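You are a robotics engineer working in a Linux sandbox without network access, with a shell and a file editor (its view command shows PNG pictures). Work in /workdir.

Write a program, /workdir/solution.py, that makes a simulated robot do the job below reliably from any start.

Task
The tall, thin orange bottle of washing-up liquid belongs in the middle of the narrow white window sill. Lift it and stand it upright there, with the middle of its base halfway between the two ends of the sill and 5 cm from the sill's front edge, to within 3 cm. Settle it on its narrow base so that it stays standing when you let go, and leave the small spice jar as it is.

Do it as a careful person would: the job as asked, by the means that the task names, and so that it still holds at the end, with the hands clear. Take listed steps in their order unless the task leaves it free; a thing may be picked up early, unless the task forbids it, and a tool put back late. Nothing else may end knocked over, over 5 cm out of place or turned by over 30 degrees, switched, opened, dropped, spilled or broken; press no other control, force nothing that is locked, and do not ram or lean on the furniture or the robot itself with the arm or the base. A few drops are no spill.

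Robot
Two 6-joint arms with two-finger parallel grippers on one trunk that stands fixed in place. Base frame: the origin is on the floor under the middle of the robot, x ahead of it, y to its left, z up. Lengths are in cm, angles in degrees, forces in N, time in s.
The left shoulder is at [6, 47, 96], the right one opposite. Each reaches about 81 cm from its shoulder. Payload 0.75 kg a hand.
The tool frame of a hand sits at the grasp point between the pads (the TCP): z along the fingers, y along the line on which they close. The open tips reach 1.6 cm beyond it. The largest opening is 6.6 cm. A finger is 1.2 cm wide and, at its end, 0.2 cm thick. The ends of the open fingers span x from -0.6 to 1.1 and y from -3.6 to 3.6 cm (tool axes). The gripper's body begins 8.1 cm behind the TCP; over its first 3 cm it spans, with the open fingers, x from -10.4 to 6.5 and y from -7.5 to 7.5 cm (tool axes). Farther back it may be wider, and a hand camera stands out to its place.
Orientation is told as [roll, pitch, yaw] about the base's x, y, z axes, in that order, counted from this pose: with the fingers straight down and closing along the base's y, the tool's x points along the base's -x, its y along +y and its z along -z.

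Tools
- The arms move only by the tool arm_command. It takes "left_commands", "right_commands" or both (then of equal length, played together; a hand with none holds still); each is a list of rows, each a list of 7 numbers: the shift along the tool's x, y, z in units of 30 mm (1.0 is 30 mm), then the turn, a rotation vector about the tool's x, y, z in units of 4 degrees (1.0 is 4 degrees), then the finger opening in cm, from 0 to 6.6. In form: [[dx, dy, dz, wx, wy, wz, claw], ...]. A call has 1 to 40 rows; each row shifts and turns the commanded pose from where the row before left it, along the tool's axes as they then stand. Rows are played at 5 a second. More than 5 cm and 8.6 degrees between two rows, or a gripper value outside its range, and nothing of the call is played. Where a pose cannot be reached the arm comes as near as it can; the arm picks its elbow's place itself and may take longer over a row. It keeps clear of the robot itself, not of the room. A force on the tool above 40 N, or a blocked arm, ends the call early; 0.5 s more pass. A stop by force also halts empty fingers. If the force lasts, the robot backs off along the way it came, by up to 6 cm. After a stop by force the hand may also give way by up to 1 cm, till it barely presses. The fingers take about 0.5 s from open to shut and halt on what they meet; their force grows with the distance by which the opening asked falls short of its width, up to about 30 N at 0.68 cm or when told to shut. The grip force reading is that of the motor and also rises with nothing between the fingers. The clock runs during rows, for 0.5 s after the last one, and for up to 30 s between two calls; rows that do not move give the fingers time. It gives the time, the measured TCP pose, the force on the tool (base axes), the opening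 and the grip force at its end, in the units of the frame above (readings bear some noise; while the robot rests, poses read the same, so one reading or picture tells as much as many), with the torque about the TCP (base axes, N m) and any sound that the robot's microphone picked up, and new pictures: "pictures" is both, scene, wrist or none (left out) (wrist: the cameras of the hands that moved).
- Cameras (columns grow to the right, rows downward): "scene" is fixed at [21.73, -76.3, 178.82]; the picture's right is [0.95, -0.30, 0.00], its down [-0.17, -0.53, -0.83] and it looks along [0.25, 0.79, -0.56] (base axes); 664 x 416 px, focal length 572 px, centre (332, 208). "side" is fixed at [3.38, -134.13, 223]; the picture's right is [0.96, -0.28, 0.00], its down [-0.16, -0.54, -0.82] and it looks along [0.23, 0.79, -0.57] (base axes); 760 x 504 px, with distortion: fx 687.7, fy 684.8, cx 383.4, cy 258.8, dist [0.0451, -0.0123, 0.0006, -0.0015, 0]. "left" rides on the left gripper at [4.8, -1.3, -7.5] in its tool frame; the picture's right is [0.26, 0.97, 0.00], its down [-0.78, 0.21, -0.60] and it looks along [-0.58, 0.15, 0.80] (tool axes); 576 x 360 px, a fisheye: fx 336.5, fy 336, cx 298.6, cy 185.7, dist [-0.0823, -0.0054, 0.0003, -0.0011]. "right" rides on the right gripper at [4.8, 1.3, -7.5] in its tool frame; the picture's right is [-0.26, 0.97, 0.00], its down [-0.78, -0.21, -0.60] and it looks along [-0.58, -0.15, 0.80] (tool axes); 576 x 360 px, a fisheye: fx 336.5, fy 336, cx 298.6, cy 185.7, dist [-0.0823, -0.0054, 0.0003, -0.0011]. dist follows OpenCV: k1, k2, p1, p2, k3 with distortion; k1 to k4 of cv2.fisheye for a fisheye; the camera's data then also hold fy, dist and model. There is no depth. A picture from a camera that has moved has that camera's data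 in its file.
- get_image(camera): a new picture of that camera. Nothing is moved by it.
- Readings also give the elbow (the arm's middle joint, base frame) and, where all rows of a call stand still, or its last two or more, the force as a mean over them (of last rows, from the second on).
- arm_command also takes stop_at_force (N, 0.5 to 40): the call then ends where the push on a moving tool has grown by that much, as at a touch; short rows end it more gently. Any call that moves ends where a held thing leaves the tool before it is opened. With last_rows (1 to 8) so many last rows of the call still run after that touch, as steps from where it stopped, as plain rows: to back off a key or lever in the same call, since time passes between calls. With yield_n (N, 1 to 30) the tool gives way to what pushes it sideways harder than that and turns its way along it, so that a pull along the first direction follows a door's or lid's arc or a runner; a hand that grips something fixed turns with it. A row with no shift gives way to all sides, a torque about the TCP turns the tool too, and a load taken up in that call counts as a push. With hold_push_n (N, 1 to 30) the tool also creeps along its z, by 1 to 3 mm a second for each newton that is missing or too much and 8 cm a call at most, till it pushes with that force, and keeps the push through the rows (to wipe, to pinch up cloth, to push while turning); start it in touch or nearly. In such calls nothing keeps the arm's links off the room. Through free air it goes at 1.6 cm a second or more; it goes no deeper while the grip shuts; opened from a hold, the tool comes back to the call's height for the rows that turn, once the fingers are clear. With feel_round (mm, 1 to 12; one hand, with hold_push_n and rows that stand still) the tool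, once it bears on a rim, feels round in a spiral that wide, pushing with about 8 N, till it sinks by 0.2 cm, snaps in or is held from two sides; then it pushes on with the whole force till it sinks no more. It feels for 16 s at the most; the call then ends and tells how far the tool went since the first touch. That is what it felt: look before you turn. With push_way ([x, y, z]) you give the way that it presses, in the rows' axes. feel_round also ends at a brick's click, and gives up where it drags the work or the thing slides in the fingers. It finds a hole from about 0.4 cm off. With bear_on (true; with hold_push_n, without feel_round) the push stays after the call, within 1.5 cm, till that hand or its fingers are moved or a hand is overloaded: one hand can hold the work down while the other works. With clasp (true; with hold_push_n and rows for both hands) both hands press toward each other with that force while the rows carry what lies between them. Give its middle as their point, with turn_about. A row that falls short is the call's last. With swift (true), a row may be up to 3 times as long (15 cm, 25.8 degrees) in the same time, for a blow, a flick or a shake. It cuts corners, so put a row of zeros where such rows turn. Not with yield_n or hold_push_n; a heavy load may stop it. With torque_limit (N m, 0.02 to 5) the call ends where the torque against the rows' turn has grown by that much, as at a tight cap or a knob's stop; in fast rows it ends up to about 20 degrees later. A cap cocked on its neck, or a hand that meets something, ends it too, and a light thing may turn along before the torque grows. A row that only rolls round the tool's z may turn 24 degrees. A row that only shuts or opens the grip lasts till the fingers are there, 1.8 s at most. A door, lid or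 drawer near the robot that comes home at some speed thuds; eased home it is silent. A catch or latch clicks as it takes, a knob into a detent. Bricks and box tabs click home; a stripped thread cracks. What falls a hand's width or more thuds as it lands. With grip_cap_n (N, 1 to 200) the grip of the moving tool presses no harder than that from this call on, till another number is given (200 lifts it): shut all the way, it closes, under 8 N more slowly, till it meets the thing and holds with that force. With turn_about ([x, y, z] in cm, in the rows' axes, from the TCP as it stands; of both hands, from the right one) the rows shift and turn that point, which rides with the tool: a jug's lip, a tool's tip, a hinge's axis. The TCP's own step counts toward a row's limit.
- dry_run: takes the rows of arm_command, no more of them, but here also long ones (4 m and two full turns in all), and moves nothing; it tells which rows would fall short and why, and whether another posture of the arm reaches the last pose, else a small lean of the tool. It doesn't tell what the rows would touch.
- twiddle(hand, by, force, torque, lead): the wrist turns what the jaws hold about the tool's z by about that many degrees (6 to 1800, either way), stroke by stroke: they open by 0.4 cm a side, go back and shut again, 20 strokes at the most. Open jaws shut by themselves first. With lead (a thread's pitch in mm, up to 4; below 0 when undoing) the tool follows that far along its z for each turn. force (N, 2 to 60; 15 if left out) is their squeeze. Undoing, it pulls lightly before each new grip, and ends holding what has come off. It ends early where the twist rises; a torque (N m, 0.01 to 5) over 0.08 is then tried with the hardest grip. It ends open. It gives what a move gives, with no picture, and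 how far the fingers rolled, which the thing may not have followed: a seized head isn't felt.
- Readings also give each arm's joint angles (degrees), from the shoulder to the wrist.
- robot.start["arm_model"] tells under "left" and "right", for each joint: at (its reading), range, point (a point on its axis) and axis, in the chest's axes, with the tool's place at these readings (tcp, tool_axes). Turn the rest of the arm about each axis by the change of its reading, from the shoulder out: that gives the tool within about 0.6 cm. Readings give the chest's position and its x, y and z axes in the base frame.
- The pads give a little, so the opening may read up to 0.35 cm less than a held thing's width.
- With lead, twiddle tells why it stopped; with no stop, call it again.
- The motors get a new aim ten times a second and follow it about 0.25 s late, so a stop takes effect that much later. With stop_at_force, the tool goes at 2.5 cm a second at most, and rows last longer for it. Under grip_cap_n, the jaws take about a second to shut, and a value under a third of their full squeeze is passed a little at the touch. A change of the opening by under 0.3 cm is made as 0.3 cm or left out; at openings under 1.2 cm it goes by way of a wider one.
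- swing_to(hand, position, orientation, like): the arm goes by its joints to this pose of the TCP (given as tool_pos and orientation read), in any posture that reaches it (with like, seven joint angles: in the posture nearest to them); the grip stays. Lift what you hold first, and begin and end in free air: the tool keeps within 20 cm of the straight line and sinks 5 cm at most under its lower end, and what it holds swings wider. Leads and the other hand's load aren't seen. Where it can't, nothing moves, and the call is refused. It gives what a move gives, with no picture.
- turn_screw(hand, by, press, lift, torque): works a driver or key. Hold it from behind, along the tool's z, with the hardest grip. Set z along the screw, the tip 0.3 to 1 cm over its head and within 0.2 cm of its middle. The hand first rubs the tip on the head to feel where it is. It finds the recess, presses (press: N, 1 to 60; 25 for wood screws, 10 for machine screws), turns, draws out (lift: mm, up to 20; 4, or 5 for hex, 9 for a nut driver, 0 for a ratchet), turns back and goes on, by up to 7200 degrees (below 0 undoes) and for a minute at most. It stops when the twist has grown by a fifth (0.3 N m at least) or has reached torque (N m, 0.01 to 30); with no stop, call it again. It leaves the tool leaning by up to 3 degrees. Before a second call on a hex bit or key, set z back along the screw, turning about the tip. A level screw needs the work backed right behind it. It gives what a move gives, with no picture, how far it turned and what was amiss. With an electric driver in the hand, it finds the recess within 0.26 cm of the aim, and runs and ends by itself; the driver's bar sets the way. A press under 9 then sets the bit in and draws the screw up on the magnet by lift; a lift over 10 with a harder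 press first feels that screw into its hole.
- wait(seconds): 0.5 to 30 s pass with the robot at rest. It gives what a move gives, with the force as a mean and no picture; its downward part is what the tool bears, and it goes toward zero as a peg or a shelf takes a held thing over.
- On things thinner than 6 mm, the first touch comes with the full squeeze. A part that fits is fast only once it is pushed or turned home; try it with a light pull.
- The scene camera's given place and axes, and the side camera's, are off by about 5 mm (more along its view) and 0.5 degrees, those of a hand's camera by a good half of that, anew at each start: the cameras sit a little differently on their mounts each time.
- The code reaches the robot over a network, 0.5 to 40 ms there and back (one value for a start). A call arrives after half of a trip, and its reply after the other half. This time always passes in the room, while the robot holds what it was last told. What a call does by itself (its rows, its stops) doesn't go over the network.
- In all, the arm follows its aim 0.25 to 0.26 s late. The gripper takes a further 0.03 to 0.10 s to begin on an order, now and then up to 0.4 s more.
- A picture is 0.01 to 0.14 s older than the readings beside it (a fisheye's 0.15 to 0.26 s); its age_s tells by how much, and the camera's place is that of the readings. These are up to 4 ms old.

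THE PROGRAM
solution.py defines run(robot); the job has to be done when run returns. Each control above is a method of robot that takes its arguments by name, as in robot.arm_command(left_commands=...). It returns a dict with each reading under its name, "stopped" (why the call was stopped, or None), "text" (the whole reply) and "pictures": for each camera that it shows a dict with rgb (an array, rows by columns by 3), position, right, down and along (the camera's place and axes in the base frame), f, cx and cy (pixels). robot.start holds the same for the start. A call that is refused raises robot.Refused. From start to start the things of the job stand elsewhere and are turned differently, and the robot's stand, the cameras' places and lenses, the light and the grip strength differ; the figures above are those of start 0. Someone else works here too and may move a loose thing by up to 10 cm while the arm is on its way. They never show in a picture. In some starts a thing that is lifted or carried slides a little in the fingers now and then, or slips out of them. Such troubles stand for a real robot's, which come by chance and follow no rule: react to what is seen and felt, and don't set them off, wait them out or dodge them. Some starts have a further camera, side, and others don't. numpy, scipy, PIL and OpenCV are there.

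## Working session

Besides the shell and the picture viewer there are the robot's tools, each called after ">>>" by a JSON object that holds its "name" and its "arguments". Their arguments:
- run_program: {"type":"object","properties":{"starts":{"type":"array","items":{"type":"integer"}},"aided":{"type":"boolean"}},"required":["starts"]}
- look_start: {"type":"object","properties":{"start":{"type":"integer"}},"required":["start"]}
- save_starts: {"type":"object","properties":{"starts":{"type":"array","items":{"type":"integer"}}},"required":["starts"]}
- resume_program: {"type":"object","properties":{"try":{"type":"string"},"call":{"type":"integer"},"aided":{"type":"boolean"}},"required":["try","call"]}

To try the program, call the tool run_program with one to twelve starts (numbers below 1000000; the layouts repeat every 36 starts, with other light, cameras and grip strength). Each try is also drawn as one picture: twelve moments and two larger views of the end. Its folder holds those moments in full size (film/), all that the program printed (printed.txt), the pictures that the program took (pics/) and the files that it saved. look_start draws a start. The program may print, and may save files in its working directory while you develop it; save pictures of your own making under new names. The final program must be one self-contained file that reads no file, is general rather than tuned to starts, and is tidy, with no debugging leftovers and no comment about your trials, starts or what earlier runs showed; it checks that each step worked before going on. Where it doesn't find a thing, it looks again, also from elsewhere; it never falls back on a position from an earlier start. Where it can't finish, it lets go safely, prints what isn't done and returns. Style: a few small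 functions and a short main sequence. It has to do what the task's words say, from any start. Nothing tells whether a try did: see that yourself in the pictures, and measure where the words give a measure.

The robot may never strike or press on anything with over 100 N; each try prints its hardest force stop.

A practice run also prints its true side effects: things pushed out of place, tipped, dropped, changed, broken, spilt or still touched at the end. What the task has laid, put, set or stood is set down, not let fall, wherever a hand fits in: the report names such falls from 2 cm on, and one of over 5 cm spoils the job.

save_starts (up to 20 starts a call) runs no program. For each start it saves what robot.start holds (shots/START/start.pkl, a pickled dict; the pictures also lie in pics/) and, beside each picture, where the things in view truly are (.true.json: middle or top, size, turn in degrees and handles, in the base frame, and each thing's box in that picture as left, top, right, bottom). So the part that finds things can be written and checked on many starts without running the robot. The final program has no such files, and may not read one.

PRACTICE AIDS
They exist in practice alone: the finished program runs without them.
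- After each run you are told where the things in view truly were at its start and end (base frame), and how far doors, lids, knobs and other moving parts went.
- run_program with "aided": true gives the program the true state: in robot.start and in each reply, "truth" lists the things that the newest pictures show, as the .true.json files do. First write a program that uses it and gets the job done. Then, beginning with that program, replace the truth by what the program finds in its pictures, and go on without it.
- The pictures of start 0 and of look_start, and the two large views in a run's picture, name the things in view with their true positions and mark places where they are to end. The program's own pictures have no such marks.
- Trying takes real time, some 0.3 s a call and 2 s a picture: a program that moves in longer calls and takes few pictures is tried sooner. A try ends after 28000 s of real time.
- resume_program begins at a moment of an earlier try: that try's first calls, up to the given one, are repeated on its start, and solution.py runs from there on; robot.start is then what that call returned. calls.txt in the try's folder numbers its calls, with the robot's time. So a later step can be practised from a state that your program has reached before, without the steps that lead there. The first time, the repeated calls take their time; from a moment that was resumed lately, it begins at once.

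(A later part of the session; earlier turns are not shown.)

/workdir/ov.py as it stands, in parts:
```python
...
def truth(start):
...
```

```bash
cd /workdir && cat dev/base.py && cat off.py && cat ov.py && cat wv.py && cat mont.py
```

```text
import pickle
import numpy as np
from scipy.spatial.transform import Rotation as Rot

DOWN = np.diag([-1.0, 1.0, -1.0])
LOG = []
np.set_printoptions(suppress=True, linewidth=200)
OUT = open('out.txt', 'w')
def say(*a):
    print(*a, file=OUT, flush=True)

def hand_axes(heading, dip):
    return Rot.from_euler('xyz', [0, dip - 90, heading], degrees=True).as_matrix() @ DOWN

class Arm:
    def __init__(self, robot, side):
        self.robot, self.side = robot, side
        self.model = robot.start['arm_model'][side]
        self.shoulder = np.array(self.model['point'][1]) + robot.start['chest position']
        self.read(robot.start)
        self.aim, self.aim_axes, self.claw = self.pos, self.axes, 6.6
    def read(self, r):
        s = self.side
        self.pos = np.array(r[s + '_tool_pos'])
        self.axes = Rot.from_euler('xyz', r[s + '_orientation'], degrees=True).as_matrix() @ DOWN
        self.width = r[s + '_width']; self.force = np.array(r[s + '_force']); self.joints = np.array(r[s + '_joint angles'])
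        self.last = r
    def move(self, pos, axes=None, step=2.5, turn=6.0, rest=1, tag='', **kw):
        pos = np.array(pos, float)
        axes = self.aim_axes if axes is None else axes
        rv = Rot.from_matrix(self.aim_axes.T @ axes).as_rotvec()
        n = int(max(1, np.ceil(np.linalg.norm(pos - self.aim) / step), np.ceil(np.degrees(np.linalg.norm(rv)) / turn)))
        rows = []
        for i in range(n):
            R = self.aim_axes @ Rot.from_rotvec(rv * i / n).as_matrix()
            rows.append([*(R.T @ (pos - self.aim) / n / 3), *(np.degrees(rv) / n / 4), self.claw])
        rows += [[0] * 6 + [self.claw]] * rest
        rows = [[float(v) for v in r] for r in rows]
        r = self.robot.arm_command(**{self.side + '_commands': rows}, **kw)
        self.aim, self.aim_axes = pos, axes
        self.read(r)
        err = np.degrees(Rot.from_matrix(self.axes @ axes.T).as_rotvec())
        say(tag, self.side, 't', r['clock'], 'aim', pos.round(1), 'err', (self.pos - pos).round(2), err.round(1), 'F', self.force, 'w', self.width, r[self.side + '_gripper_force'], 'q', self.joints, r['stopped'], [(t['centre'], t['yaw'], t['tilt']) for t in r.get('truth', []) if t['name'].startswith('wash') or t.get('size', [0])[0] == 4.0])
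        LOG.append((tag, r))
        return r
    def radial(self, radius, heading, z, dip, **kw):
        h = np.radians(heading)
        p = [self.shoulder[0] + radius * np.cos(h), self.shoulder[1] + radius * np.sin(h), z]
        return self.move(p, hand_axes(heading, dip), **kw)

def dump():
    pickle.dump(LOG, open('log.pkl', 'wb'))
import pickle, time, sys
exec(open('dev/p1.py').read())
from ov import truth
from wv import pics
from mont import mont
np.set_printoptions(suppress=True, precision=2, linewidth=200)
DOWN=np.diag([-1.,1,-1])
def hview(p,r,side,off=np.zeros(3)):
    v=View(p); v.tcp=np.array(r[side+'_tool_pos']); v.tool=Rotation.from_euler('xyz',r[side+'_orientation'],degrees=True).as_matrix()@DOWN
    v.pos=v.pos+v.tool@off
    for f in (FINGER,FINGER*MIRROR):
        pts=np.linspace(f[:,None],f[None],8).reshape(-1,3)
        cv2.fillConvexPoly(v.hidden,cv2.convexHull(v.pixels(v.tcp+pts@v.tool.T).astype(np.int32)),1)
    v.hidden=cv2.dilate(v.hidden,np.ones((13,13)))
    return v
if __name__=='__main__':
  ims=[]
  for s in [36,37,41,44,52,57,60,66]:
    t=time.time(); S,B,yaw,J=truth(s); S=S+[-6,0,0]; hv=[]
    for side in ('left','right'):
        P=pics(f'006_start{s}',(side,),['survey'])
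        off=camera_offset([hview(p,r,side) for _,_,p,r in P])
        vs=[hview(p,r,side,off) for _,_,p,r in P]
        for v in vs: square_up(v,0.05)
        hv+=vs; print('   off',off,end='')
        im=vs[1].rgb.copy(); im[...,0]+=60*vs[1].hidden; ims.append(np.ascontiguousarray(im.clip(0,255).astype(np.uint8)[::-1,::-1,::-1]))
    fv=[View(p) for _,_,p,r in pics(f'006_start{s}',('scene','side'),['scene','side'])]
    for v in fv: square_up(v,0.012)
    f=find_front_edge(hv+fv); e=find_ends(hv,f)
    print(); print(s,'front err',(f-S)[[0,2]],'ends',None if e is None else np.array(e)-S[1],end=' ')
    sill=np.array([f[0],np.mean(e) if e else S[1],f[2]])
    b,sb=find_lid(hv+fv,sill,orange,BOTTLE_HEIGHT,8); j,sj=find_lid(hv+fv,sill,yellow,JAR_HEIGHT)
    print('bottle',(b-B)[:2],len(sb),'jar',(j-J)[:2],len(sj),f'{time.time()-t:.1f}s')
  mont(ims[:6],'view/ov.png',3,500)
import sys; sys.path.insert(0,'dev')
import json, pickle, numpy as np, cv2
from cam import View
from wv import pics
from mont import mont
SILL={}
def truth(start):
    s=start%36
    import glob
    th={}
    for f in glob.glob(f'shots/{s}/pics/*.true.json'):
        for t in json.load(open(f))['things']:
            if t['name']!='lid': th[t['name']]=t
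    sill=th.get('fourth window sill',{}).get('top')
    if sill is None: sill={1:[40,-15,103],15:[45,-5,103],16:[45,-10,103],18:[45,-5,103]}[s]
    return np.array(sill,float), np.array(th['washing-up liquid']['centre']), th['washing-up liquid']['yaw'], np.array(th.get('spice jar',{'centre':[38,20.3,108]})['centre'])
def draw(v,segs,col,im,k=1):
    for a,b in segs:
        p=v.project(np.linspace(a,b,40))
        cv2.polylines(im,[np.round(((p+0.5)*k-0.5)*16).astype(np.int32)],False,col,1,cv2.LINE_AA,4)
if __name__=='__main__':
    ims=[]
    for run in sys.argv[1:]:
        S,B,yaw,J=truth(int(run.split('start')[1]))
        for tag,c,p,r in pics(run,('left','right','scene'),['survey','scene']):
            v=View(p); im=np.ascontiguousarray(v.rgb[:,:,::-1])
            a=S+[-6,-64.4,0]; b=S+[-6,64.4,0]
            draw(v,[(a,b),(a,a+[4,0,0]),(b,b+[4,0,0]),(B-[0,0,11.1],B+[0,0,11.5])],(0,255,0),im)
            ims.append(cv2.rotate(im,cv2.ROTATE_180) if c!='scene' else im)
    mont(ims,'view/ov.png',4,450)
import sys, pickle, cv2, numpy as np
from mont import mont
def pics(run, cams=('left','right'), tags=None):
    out=[]
    for tag,r in pickle.load(open(f'runs/{run}/log.pkl','rb')):
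        for c,p in r.get('pictures',{}).items():
            if c in cams and (tags is None or any(tag.startswith(t) for t in tags)): out.append((tag,c,p,r))
    return out
def show(p,c):
    im=np.ascontiguousarray(p['rgb'][:,:,::-1])
    return cv2.rotate(im,cv2.ROTATE_180) if c in('left','right') else im
if __name__=='__main__':
    ims=[];lab=[]
    for run in sys.argv[3:]:
        for tag,c,p,r in pics(run,sys.argv[1].split(','),sys.argv[2].split(',') if sys.argv[2]!='-' else None):
            ims.append(show(p,c)); lab.append(f'{run} {tag} {c}')
    mont(ims,'view/wv.png',3,576,lab)
import sys, cv2, numpy as np, os
def mont(files, out, cols=3, w=640, labels=None):
    ims=[]
    for i,f in enumerate(files):
        im=cv2.imread(f) if isinstance(f,str) else f
        if im is None: continue
        h=int(im.shape[0]*w/im.shape[1])
        im=cv2.resize(im,(w,h),interpolation=cv2.INTER_AREA if w<im.shape[1] else cv2.INTER_CUBIC)
        cv2.putText(im,str(labels[i]) if labels else (f[-40:] if isinstance(f,str) else str(i)),(4,16),0,0.5,(0,255,255),1)
        ims.append(im)
    H=max(i.shape[0] for i in ims)
    ims=[np.pad(i,((0,H-i.shape[0]),(0,0),(0,0))) for i in ims]
    while len(ims)%cols: ims.append(np.zeros_like(ims[0]))
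    cv2.imwrite(out,np.vstack([np.hstack(ims[i:i+cols]) for i in range(0,len(ims),cols)]))
if __name__=='__main__':
    mont(sys.argv[4:],sys.argv[1],int(sys.argv[2]),int(sys.argv[3]))
```

```bash
cd /workdir && cat dev/e2.py && cat dev/e3.py && cat runs/005_start10/out.txt | cut -c1-330 && python3 -c "
import pickle
s=pickle.load(open('shots/0/start.pkl','rb'))
print(s.keys()); print(s['arm_model']['left']); print(s['text'])
"
```

```text
def tr(r):
    t = {x['name']: x for x in r['truth'] if x['name'] != 'lid'}
    return t
def run(robot):
    try: main(robot)
    finally: dump()
def main(robot):
    LOG.append(('start', robot.start))
    L, R = Arm(robot, 'left'), Arm(robot, 'right')
    t = tr(robot.start)
    for a in (L, R):
        a.move(a.aim + [-8, 0, 0], tag='back')
        r = a.radial(16, 0, 120, 60, tag='park')
    r = robot.get_image(camera='scene'); t.update(tr(r))
    B = np.array(t['washing-up liquid']['centre']); G = np.array(t['fourth window sill']['top']) - [1, 0, 0]
    a = min((L, R), key=lambda a: max(np.linalg.norm((p - a.shoulder)[:2]) for p in (B, G)))
    def head(p):
        d = p - a.shoulder
        return float(np.clip(np.degrees(np.arctan2(d[1], d[0])), -58, 58))
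    dip = 15
    cap = np.array([B[0], B[1], 124.2])
    A = hand_axes(head(B), dip)
    flat = hand_axes(head(B), 0)[:, 2]
    a.radial(16, head(B), 124, 50, tag='turn')
    r = a.move(cap - 10 * flat, A, tag='pre10', pictures='both')
    B = np.array(tr(r)['washing-up liquid']['centre']); cap = np.array([B[0], B[1], 124.2])
    a.move(cap - 10 * flat, A, tag='pre10')
    a.move(cap - 5 * flat, A, tag='pre5', pictures='wrist', step=1)
    a.move(cap + (a.aim - a.pos), A, tag='at', pictures='both', step=1)
    a.claw = 0
    a.move(a.aim, tag='shut', rest=4, pictures='both')
    for i in range(3):
        a.move(a.aim + [0, 0, 1.2], tag='lift', step=0.5, pictures='both' if i == 2 else 'none')
    p0 = a.aim.copy(); h0 = head(B)
    p1 = np.array([G[0], G[1], a.aim[2]])
    for u in (0.33, 0.66, 1):
        a.move(p0 + (p1 - p0) * u, hand_axes(h0 + (head(G) - h0) * u, dip), tag='carry', step=1, turn=2, pictures='both' if u == 1 else 'none')
    for i in range(10):
        a.move(a.aim - [0, 0, 0.5], tag='lower', step=0.25, rest=2)
    a.move(a.aim, tag='down', pictures='both')
    a.claw = 6.6
    a.move(a.aim, tag='open', rest=4, pictures='both')
    a.move(a.aim - 10 * hand_axes(head(G), 0)[:, 2], tag='away', step=1, pictures='both')
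def run(robot):
    try: main(robot)
    finally: dump()
def main(robot):
    LOG.append(('start', robot.start))
    L, R = Arm(robot, 'left'), Arm(robot, 'right')
    for a in (L, R):
        a.move(a.aim + [-9, 0, 0], tag='back')
    for a, hs in ((L, (0, -25, -50)), (R, (-35, -5, 25, 50))):
        for h in hs:
            r = a.radial(15, h, 121, 55, tag='survey', pictures='wrist', rest=2)
        a.radial(15, 0, 121, 55, tag='park')
    for c in ('scene', 'side'):
        if c in robot.start['pictures']:
            LOG.append((c, robot.get_image(camera=c)))
    for a, h, step in ((L, -82, 0.8), (R, 82, 0.3)):
        a.radial(15, h / 2, 121, 55, tag='turn')
        a.radial(20, h, 124, 45, tag='turn')
        a.radial(55, h, 127, 0, tag='out')
        for rad in (58, 61, 63, 65, 67, 69):
            r = a.radial(rad, h, 127, 0, tag=f'r{rad}', step=step, rest=0)
            if r['stopped']:
                a.move(a.aim, tag='after'); a.aim = a.pos; a.aim_axes = a.axes
                break
        a.radial(20, h, 124, 45, tag='turn')
        a.radial(15, h / 2, 121, 55, tag='turn')
back left t 1.5 aim [ 22.   47.  115.8] err [ 0.34 -0.01 -0.1 ] [ 0.  -0.1 -0.1] F [8.6 1.6 9. ] w 6.6 0.1 q [  0.1 -32.9   0.  100.9   0.  112.4   0.1] None [([44.2, 11.2, 114.1], -93.0, 0), ([44.2, 11.2, 124.4], -93.0, 0)]
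park left t 3.5 aim [ 22.  47. 120.] err [-0.01 -0.07  0.1 ] [ 0.  -0.1  0. ] F [ 3.4  3.  11.6] w 6.6 0.1 q [  0.5 -48.8   0.  103.9  -0.2  94.8   0.3] None [([44.2, 11.2, 114.1], -93.0, 0), ([44.2, 11.2, 124.4], -93.0, 0)]
back right t 5.0 aim [ 22.1 -47.  115.9] err [ 0.41  0.04 -0.07] [ 0.  -0.   0.1] F [ 9.  -2.1  8.3] w 6.6 0.2 q [  0.  -32.7   0.  100.5   0.1 112.5  -0.2] None [([44.2, 11.2, 114.1], -93.0, 0), ([44.2, 11.2, 124.4], -93.0, 0)]
park right t 6.9 aim [ 22. -47. 120.] err [-0.   -0.03 -0.02] [0.2 0.1 0.2] F [ 4.3  3.2 10.8] w 6.6 0.1 q [ -0.8 -48.8   0.  104.1   0.6  94.8  -0.8] None [([44.2, 11.2, 114.1], -93.0, 0), ([44.2, 11.2, 124.4], -93.0, 0)]
turn left t 9.2 aim [ 17.7  36.1 124. ] err [-0.32  0.18 -0.28] [ 0.4 -0.4 -0. ] F [ -0.9   3.9 -12.2] w 6.6 0.1 q [ 48.2 -51.6   0.  100.5  -3.7  91.2   3.4] None [([44.2, 11.2, 114.1], -93.0, 0), ([44.2, 11.2, 124.4], -93.0, 0)]
pre10 left t 12.1 aim [ 36.9  18.  124.2] err [-0.19 -0.06 -0.44] [ 1.2  0.5 -0.2] F [-8.2  7.  -8.3] w 6.6 0.0 q [ 43.5 -23.9   0.  107.3  -0.8  22.9   0.2] None [([44.2, 11.2, 114.1], -93.0, 0), ([44.2, 11.2, 124.4], -93.0, 0)]
pre10 left t 13.1 aim [ 36.9  18.  124.2] err [-0.18 -0.07 -0.4 ] [ 1.2  0.4 -0.1] F [-6.7  6.5 -7.4] w 6.6 0.1 q [ 43.5 -23.9   0.  107.2  -0.8  22.9   0.2] None [([44.2, 11.2, 114.1], -93.0, 0), ([44.2, 11.2, 124.4], -93.0, 0)]
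pre5 left t 14.8 aim [ 40.6  14.6 124.2] err [-0.23 -0.03 -0.54] [ 1.   0.6 -0.2] F [-10.    8.   -7.7] w 6.6 0.0 q [ 43.4 -14.7   0.   99.6  -0.4  21.2   0. ] None [([44.2, 11.2, 114.1], -93.0, 0), ([44.2, 11.2, 124.4], -93.0, 0)]
at left t 16.7 aim [ 44.4  11.2 124.7] err [-0.15 -0.17 -0.31] [ 0.7  0.2 -0.3] F [-11.6   9.1 -10.4] w 6.6 0.1 q [43.1 -4.7  0.  88.1  0.5 22.3 -0.9] None [([44.2, 11.2, 114.1], -93.0, 0), ([44.2, 11.2, 124.4], -93.0, 0)]
shut left t 18.6 aim [ 44.4  11.2 124.7] err [-0.1  -0.13 -0.33] [0.9 0.2 0.2] F [-7.6  8.9 -3.5] w 3.59 33.2 q [43.3 -4.6  0.  88.  -1.  22.5  0.4] None [([44.2, 11.2, 114.2], -93.0, 0), ([44.3, 11.3, 124.5], -93.0, 0)]
lift left t 19.9 aim [ 44.4  11.2 125.9] err [ 0.11 -0.32 -1.36] [1.8 1.2 0.2] F [-11.4   9.8  -9.7] w 3.59 33.1 q [43.3 -3.7  0.  85.8 -0.9 25.   0.4] None [([44.3, 11.2, 114.3], -93.0, 1), ([44.5, 11.1, 124.6], -93.0, 1)]
lift left t 21.3 aim [ 44.4  11.2 127.1] err [ 0.17 -0.36 -1.32] [1.7 1.1 0.2] F [-12.5  11.9 -17.7] w 3.59 32.7 q [43.3 -3.2  0.  83.  -0.8 27.3  0.3] None [([44.4, 11.2, 115.5], -93.0, 1), ([44.5, 11.0, 125.8], -93.0, 1)]
lift left t 22.6 aim [ 44.4  11.2 128.3] err [ 0.1  -0.32 -1.33] [1.7 1.1 0.2] F [-12.9  11.9 -18.5] w 3.59 33.3 q [43.3 -2.9  0.  80.3 -0.8 29.6  0.2] None [([44.4, 11.3, 116.7], -93.0, 1), ([44.5, 11.1, 127.0], -93.0, 1)]
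carry left t 24.5 aim [ 44.3   5.9 128.3] err [ 0.24 -0.36 -1.47] [1.7 1.1 0.2] F [-12.7  15.8 -20. ] w 3.56 32.7 q [47.5  4.8  0.  71.1 -2.2 31.2  1.7] None [([44.4, 5.9, 116.6], -96.0, 1), ([44.5, 5.7, 126.9], -96.0, 1)]
carry left t 26.4 aim [ 44.1   0.5 128.3] err [ 0.3  -0.51 -1.69] [1.8 1.2 0.2] F [-15.2  18.8 -19.6] w 3.56 32.8 q [51.1 13.9  0.  59.  -1.9 34.3  1.6] None [([44.3, 0.5, 116.4], -100.0, 1), ([44.4, 0.2, 126.7], -100.0, 1)]
carry left t 28.4 aim [ 44.   -5.  128.3] err [ 0.45 -0.61 -1.74] [2.  0.8 0.3] F [-18.2  23.9 -25. ] w 3.56 33.2 q [54.  26.4  0.  39.5 -0.8 41.2  0.2] None [([44.5, -5.1, 116.3], -103.0, 2), ([44.5, -5.3, 126.6], -103.0, 2)]
lower left t 29.7 aim [ 44.   -5.  127.8] err [ 0.56 -0.84 -1.94] [2.2 1.  0.2] F [  8.3 -11.7   8.3] w 3.56 32.9 q [54.  26.5  0.  40.6 -0.6 40.4  0.1] None [([44.5, -5.2, 115.6], -103.0, 2), ([44.6, -5.6, 125.9], -103.0, 2)]
lower left t 31.0 aim [ 44.   -5.  127.3] err [ 0.81 -1.17 -2.82] [2.6 1.3 0.1] F [ 15.9 -22.9  12.8] w 3.56 33.1 q [54.  26.5  0.  43.1 -0.6 38.4  0.1] None [([44.7, -5.5, 114.3], -103.0, 3), ([44.8, -5.9, 124.6], -103.0, 2)]
lower left t 32.3 aim [ 44.   -5.  126.8] err [ 0.67 -1.03 -2.33] [2.1 1.  0.1] F [ 16.7 -22.7  15.1] w 3.56 33.9 q [54.  25.4  0.  45.4 -0.6 36.6  0.1] None [([44.6, -5.4, 114.2], -103.0, 2), ([44.7, -5.8, 124.5], -103.0, 2)]
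lower left t 33.6 aim [ 44.   -5.  126.3] err [ 0.58 -0.94 -1.82] [ 1.8  0.8 -0. ] F [ 15.2 -20.1  15.1] w 3.56 33.0 q [54.  24.8  0.  46.7 -0.6 35.5  0.1] None [([44.6, -5.4, 114.2], -103.0, 2), ([44.6, -5.7, 124.5], -103.0, 2)]
lower left t 35.0 aim [ 44.   -5.  125.8] err [ 0.48 -0.75 -1.34] [ 1.3  0.5 -0. ] F [ 14.4 -20.4  15.7] w 3.56 32.8 q [54.  23.7  0.  48.8 -0.5 33.9  0.1] None [([44.5, -5.3, 114.2], -103.0, 1), ([44.4, -5.5, 124.5], -103.0, 2)]
lower left t 36.3 aim [ 44.   -5.  125.3] err [ 0.32 -0.57 -0.82] [0.7 0.2 0. ] F [ 13.5 -17.4  16.4] w 3.54 32.6 q [54.  22.7  0.  50.8 -0.5 32.2  0.2] None [([44.4, -5.2, 114.2], -103.0, 1), ([44.3, -5.3, 124.5], -103.0, 1)]
lower left t 37.6 aim [ 44.   -5.  124.8] err [ 0.2  -0.44 -0.35] [ 0.3 -0.1  0. ] F [ 13.7 -16.8  16.6] w 3.54 33.7 q [54.  22.   0.  52.3 -0.6 31.1  0.2] None [([44.4, -5.1, 114.2], -103.0, 1), ([44.2, -5.2, 124.5], -103.0, 1)]
lower left t 38.9 aim [ 44.   -5.  124.3] err [ 0.16 -0.32  0.13] [-0.1 -0.4  0. ] F [ 11.3 -16.   18.8] w 3.54 33.0 q [54.  21.3  0.  53.6 -0.6 29.8  0.3] None [([44.4, -5.0, 114.2], -103.0, 1), ([44.1, -5.1, 124.5], -103.0, 1)]
lower left t 40.2 aim [ 44.   -5.  123.8] err [ 0.09 -0.22  0.66] [-0.6 -0.7  0.1] F [ 11.3 -15.6  19.4] w 3.54 32.6 q [54.  20.7  0.  54.9 -0.6 28.5  0.3] None [([44.3, -5.0, 114.2], -103.0, 2), ([44.0, -5.0, 124.5], -103.0, 2)]
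lower left t 41.5 aim [ 44.   -5.  123.3] err [-0.04 -0.06  1.14] [-1.1 -1.1  0.1] F [ 11.  -15.3  20.8] w 3.54 32.8 q [54.  20.   0.  56.5 -0.6 27.1  0.4] None [([44.2, -4.9, 114.2], -103.0, 2), ([43.9, -4.8, 124.5], -103.0, 2)]
down left t 42.5 aim [ 44.   -5.  123.3] err [-0.05 -0.05  1.14] [-1.1 -1.1  0.1] F [  9.8 -15.2  20. ] w 3.54 33.2 q [54.  19.9  0.  56.6 -0.6 27.1  0.4] None [([44.2, -4.9, 114.2], -103.0, 2), ([43.9, -4.8, 124.5], -103.0, 2)]
open left t 44.2 aim [ 44.   -5.  123.3] err [ 0.05 -0.1   0.08] [ 0.4 -0.4  0.2] F [-1.2  2.4  1.8] w 6.6 0.1 q [54.  20.2  0.  57.3 -1.  27.6  0.4] None [([44.6, -5.0, 114.2], -103.0, 0), ([44.6, -5.0, 124.5], -103.0, 0)]
away left t 46.9 aim [ 38.1   3.1 123.3] err [ 0.5  -0.8  -1.56] [1.9 0.8 0.3] F [ 10.2 -14.5   8. ] w 6.6 0.0 q [54.1  0.7  0.  86.1 -1.7 20.3  1.2] None [([44.6, -5.0, 114.1], -103.0, 0), ([44.6, -5.0, 124.4], -103.0, 0)]
dict_keys(['stopped', 'text', 'clock', 'left_tool_pos', 'left_orientation', 'left_force', 'left_moment', 'left_width', 'left_gripper_force', 'left_joint angles', 'left_elbow', 'right_tool_pos', 'right_orientation', 'right_force', 'right_moment', 'right_width', 'right_gripper_force', 'right_joint angles', 'right_elbow', 'chest position', 'chest axes', 'pictures', 'arm_model'])
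{'at': [0.01, -19.22, 0.0, 90.73, -0.1, 108.85, 0.05], 'range': [[-175.0, 175.0], [-104.0, 70.0], [0.0, 0.0], [2.0, 178.0], [-175.0, 175.0], [-105.0, 126.0], [-175.0, 175.0]], 'point': [[6.0, 47.0, -4.8], [6.0, 47.0, 0.0], [6.0, 47.0, 0.0], [1.75, 47.0, 30.29], [20.72, 47.0, 36.63], [30.2, 46.99, 39.8], [30.13, 47.01, 29.33]], 'axis': [[0.0, 0.0, -1.0], [0.0002, 1.0, 0.0], [0.0, 0.0, 0.0], [0.0002, 1.0, 0.0], [-0.9484, 0.0002, -0.3171], [-0.0003, 1.0, 0.0017], [0.0063, -0.0017, 1.0]], 'slides': [False, False, False, False, False, False, False], 'tcp': [30.08, 47.03, 19.83], 'tool_axes': [[-1.0, -0.002, 0.0055], [-0.002, 1.0, 0.0017], [-0.0055, 0.0017, -1.0]]}
clock: 0.0
left_tool_pos: [30.07, 47.03, 115.83]
left_orientation: [0.1, 0.3, 0.1]
left_force: [-0.7, 0.1, -0.1]
left_moment: [-0.02, 0.04, 0.03]
left_width: 6.6
left_gripper_force: 0.0
left_joint angles: [0.0, -19.2, 0.0, 90.7, -0.1, 108.8, 0.0]
left_elbow: [1.7, 47.0, 126.29]
right_tool_pos: [30.03, -46.99, 115.85]
right_orientation: [0.1, 0.3, -0.2]
right_force: [0.3, 0.2, 0.0]
right_moment: [0.02, 0.0, 0.02]
right_width: 6.6
right_gripper_force: 0.1
right_joint angles: [0.0, -19.3, 0.0, 90.8, 0.1, 108.9, 0.1]
right_elbow: [1.7, -46.99, 126.3]
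chest position: [0.01, -0.01, 96.02]
chest axes: [[1.0, 0.0, 0.0], [0.0, 1.0, 0.0], [0.0, 0.0, 1.0]]
```

View /workdir/start0/pics/000_side.png

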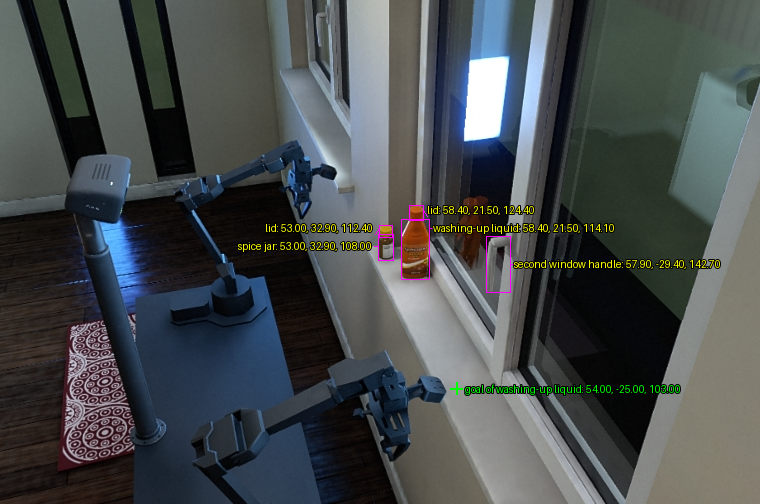

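```bash
cd /workdir && python3 -c "
from ov import truth
import pickle, numpy as np
np.set_printoptions(suppress=True,precision=1)
for s in range(36):
    S,B,yaw,J=truth(s); st=pickle.load(open(f'shots/{s}/start.pkl','rb'))
    print(s,'front',S[0]-6,'mid',S[1],'B',B[:2],'depth',round(B[0]-S[0]+6,1),'yaw',yaw,'J',J[:2],'side' in st['pictures'], st['left_tool_pos'], st['left_orientation'], st['right_orientation'])
"
```

```text
0 front 49.0 mid -25.0 B [58.4 21.5] depth 9.4 yaw -11.0 J [53.  32.9] True [30.07, 47.03, 115.83] [0.1, 0.3, 0.1] [0.1, 0.3, -0.2]
1 front 34.0 mid -15.0 B [42.2 11. ] depth 8.2 yaw 135.0 J [43.8 30. ] False [29.3, 41.09, 115.81] [0.1, 0.4, 0.0] [0.1, 0.3, -0.1]
2 front 34.0 mid -15.0 B [37.5 -3.4] depth 3.5 yaw 164.0 J [38.  22.4] True [29.34, 41.15, 115.84] [0.2, 0.3, 0.0] [0.1, 0.4, -0.1]
3 front 34.0 mid -10.0 B [ 39.3 -14.4] depth 5.3 yaw 6.0 J [38. 20.] True [30.03, 47.01, 115.86] [-0.1, 0.3, -0.1] [-0.1, 0.4, 0.1]
4 front 34.0 mid -10.0 B [41.7 32.7] depth 7.7 yaw -149.0 J [38.  42.5] True [30.01, 47.03, 115.78] [0.0, 0.4, 0.0] [0.1, 0.3, 0.2]
5 front 39.0 mid -10.0 B [42.3 43.6] depth 3.3 yaw -150.0 J [42.7 52.9] True [30.05, 47.01, 115.82] [0.0, 0.4, 0.2] [-0.1, 0.3, -0.2]
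6 front 34.0 mid -10.0 B [45.5 16.1] depth 11.5 yaw -112.0 J [43.2 35. ] True [30.07, 46.98, 115.76] [0.1, 0.4, 0.1] [-0.1, 0.3, 0.2]
7 front 39.0 mid -10.0 B [47.1 23.4] depth 8.1 yaw -93.0 J [43.  46.4] True [30.02, 47.02, 115.79] [0.0, 0.4, -0.2] [0.1, 0.4, -0.2]
8 front 49.0 mid -5.0 B [57.5 17.8] depth 8.5 yaw 81.0 J [53. 48.] True [30.02, 47.01, 115.83] [0.0, 0.3, -0.2] [0.1, 0.4, 0.0]
9 front 34.0 mid -10.0 B [44.3  1. ] depth 10.3 yaw -175.0 J [38. 20.] True [30.03, 47.0, 115.76] [0.1, 0.4, 0.1] [-0.1, 0.4, 0.0]
10 front 39.0 mid -5.0 B [44.2 11.2] depth 5.2 yaw -93.0 J [43.  33.7] False [30.05, 46.98, 115.81] [0.0, 0.4, 0.1] [0.1, 0.3, 0.1]
11 front 34.0 mid -10.0 B [42.8 10.1] depth 8.8 yaw 60.0 J [38.  23.1] False [30.02, 47.03, 115.78] [0.1, 0.5, -0.2] [-0.1, 0.3, 0.1]
12 front 34.0 mid -20.0 B [39.2 11.7] depth 5.2 yaw -8.0 J [38.  20.3] True [22.83, 64.23, 115.8] [-0.3, 0.2, 0.1] [-0.1, 0.3, 0.2]
13 front 34.0 mid -10.0 B [42.1 10. ] depth 8.1 yaw -173.0 J [38.  28.1] True [30.04, 47.05, 115.8] [0.0, 0.4, 0.0] [0.1, 0.4, -0.2]
14 front 39.0 mid -15.0 B [42.4 13.4] depth 3.4 yaw 137.0 J [43.  26.9] True [30.06, 47.02, 115.83] [-0.1, 0.4, 0.0] [-0.1, 0.5, -0.3]
15 front 39.0 mid -5.0 B [46.3  6.2] depth 7.3 yaw -131.0 J [43.  29.4] False [30.01, 47.03, 115.78] [0.0, 0.5, -0.1] [-0.1, 0.3, 0.1]
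16 front 39.0 mid -10.0 B [49.3 31.3] depth 10.3 yaw 23.0 J [43.  44.6] False [30.04, 46.99, 115.78] [-0.1, 0.5, 0.1] [0.1, 0.3, -0.1]
17 front 34.0 mid -15.0 B [40.  26.1] depth 6.0 yaw 31.0 J [38.  34.9] True [29.28, 41.08, 115.85] [0.0, 0.4, -0.1] [-0.1, 0.2, 0.1]
18 front 39.0 mid -5.0 B [42.8 -0.7] depth 3.8 yaw 58.0 J [43.  26.1] True [30.01, 47.02, 115.83] [0.1, 0.4, 0.1] [-0.1, 0.3, 0.2]
19 front 34.0 mid -15.0 B [39.7 13.8] depth 5.7 yaw 58.0 J [38.  39.5] True [29.28, 41.07, 115.83] [0.0, 0.3, -0.1] [0.1, 0.4, 0.0]
20 front 39.0 mid -5.0 B [48.2  6.6] depth 9.2 yaw -86.0 J [43.  36.2] True [30.04, 47.03, 115.8] [0.0, 0.5, -0.1] [0.0, 0.3, 0.1]
21 front 34.0 mid -10.0 B [45.7 -4.4] depth 11.7 yaw 74.0 J [38.  27.6] True [30.04, 47.06, 115.77] [-0.1, 0.5, 0.0] [0.2, 0.2, -0.2]
22 front 34.0 mid -10.0 B [37.8 -1.5] depth 3.8 yaw 98.0 J [38.  20.3] True [30.06, 46.98, 115.78] [0.0, 0.4, 0.1] [-0.1, 0.5, 0.1]
23 front 39.0 mid -5.0 B [48.2  7.4] depth 9.2 yaw 163.0 J [43. 27.] True [30.06, 47.02, 115.79] [0.0, 0.4, -0.1] [0.0, 0.3, -0.2]
24 front 44.0 mid -20.0 B [48.5  8.7] depth 4.5 yaw 103.0 J [48.  39.1] True [30.04, 47.06, 115.8] [0.0, 0.4, -0.1] [0.0, 0.4, 0.1]
25 front 39.0 mid -5.0 B [43.9  7.3] depth 4.9 yaw 127.0 J [43. 22.] True [30.05, 47.02, 115.76] [-0.1, 0.4, -0.1] [-0.1, 0.3, 0.0]
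26 front 34.0 mid -15.0 B [40.5 -0.9] depth 6.5 yaw 61.0 J [38.  20.4] True [29.31, 41.12, 115.85] [0.2, 0.3, 0.0] [-0.1, 0.4, 0.1]
27 front 39.0 mid -15.0 B [48.3 17.6] depth 9.3 yaw 104.0 J [42.7 47.1] True [30.04, 47.05, 115.8] [0.0, 0.3, -0.1] [-0.1, 0.3, 0.0]
28 front 39.0 mid -10.0 B [49.7 -4.1] depth 10.7 yaw 36.0 J [43.  27.7] True [30.03, 46.99, 115.77] [0.1, 0.4, 0.0] [-0.1, 0.4, 0.0]
29 front 39.0 mid -10.0 B [42.7 14.5] depth 3.7 yaw 104.0 J [43.  45.8] True [30.0, 46.99, 115.86] [0.1, 0.3, 0.0] [-0.1, 0.4, 0.1]
30 front 39.0 mid -15.0 B [44.   5.8] depth 5.0 yaw -160.0 J [43.  35.3] True [30.01, 46.98, 115.8] [0.1, 0.4, 0.1] [-0.1, 0.5, 0.2]
31 front 34.0 mid -5.0 B [42.5 19.9] depth 8.5 yaw 8.0 J [38.  33.4] True [30.08, 46.97, 115.74] [0.0, 0.5, 0.1] [0.1, 0.3, 0.2]
32 front 39.0 mid -10.0 B [42.4 -4. ] depth 3.4 yaw -74.0 J [43.  26.1] True [30.0, 47.05, 115.79] [0.0, 0.4, -0.1] [-0.1, 0.4, 0.1]
33 front 39.0 mid -25.0 B [45.4 11.3] depth 6.4 yaw 97.0 J [43.  25.5] True [30.03, 46.98, 115.88] [0.0, 0.3, 0.0] [0.1, 0.4, -0.1]
34 front 34.0 mid -10.0 B [40.2 12.2] depth 6.2 yaw -133.0 J [38.  26.9] True [30.02, 47.02, 115.81] [0.0, 0.4, -0.1] [-0.1, 0.3, 0.1]
35 front 34.0 mid -10.0 B [40.  13.7] depth 6.0 yaw -108.0 J [38.  42.8] False [30.04, 46.97, 115.84] [0.1, 0.2, 0.0] [0.1, 0.4, -0.2]
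```

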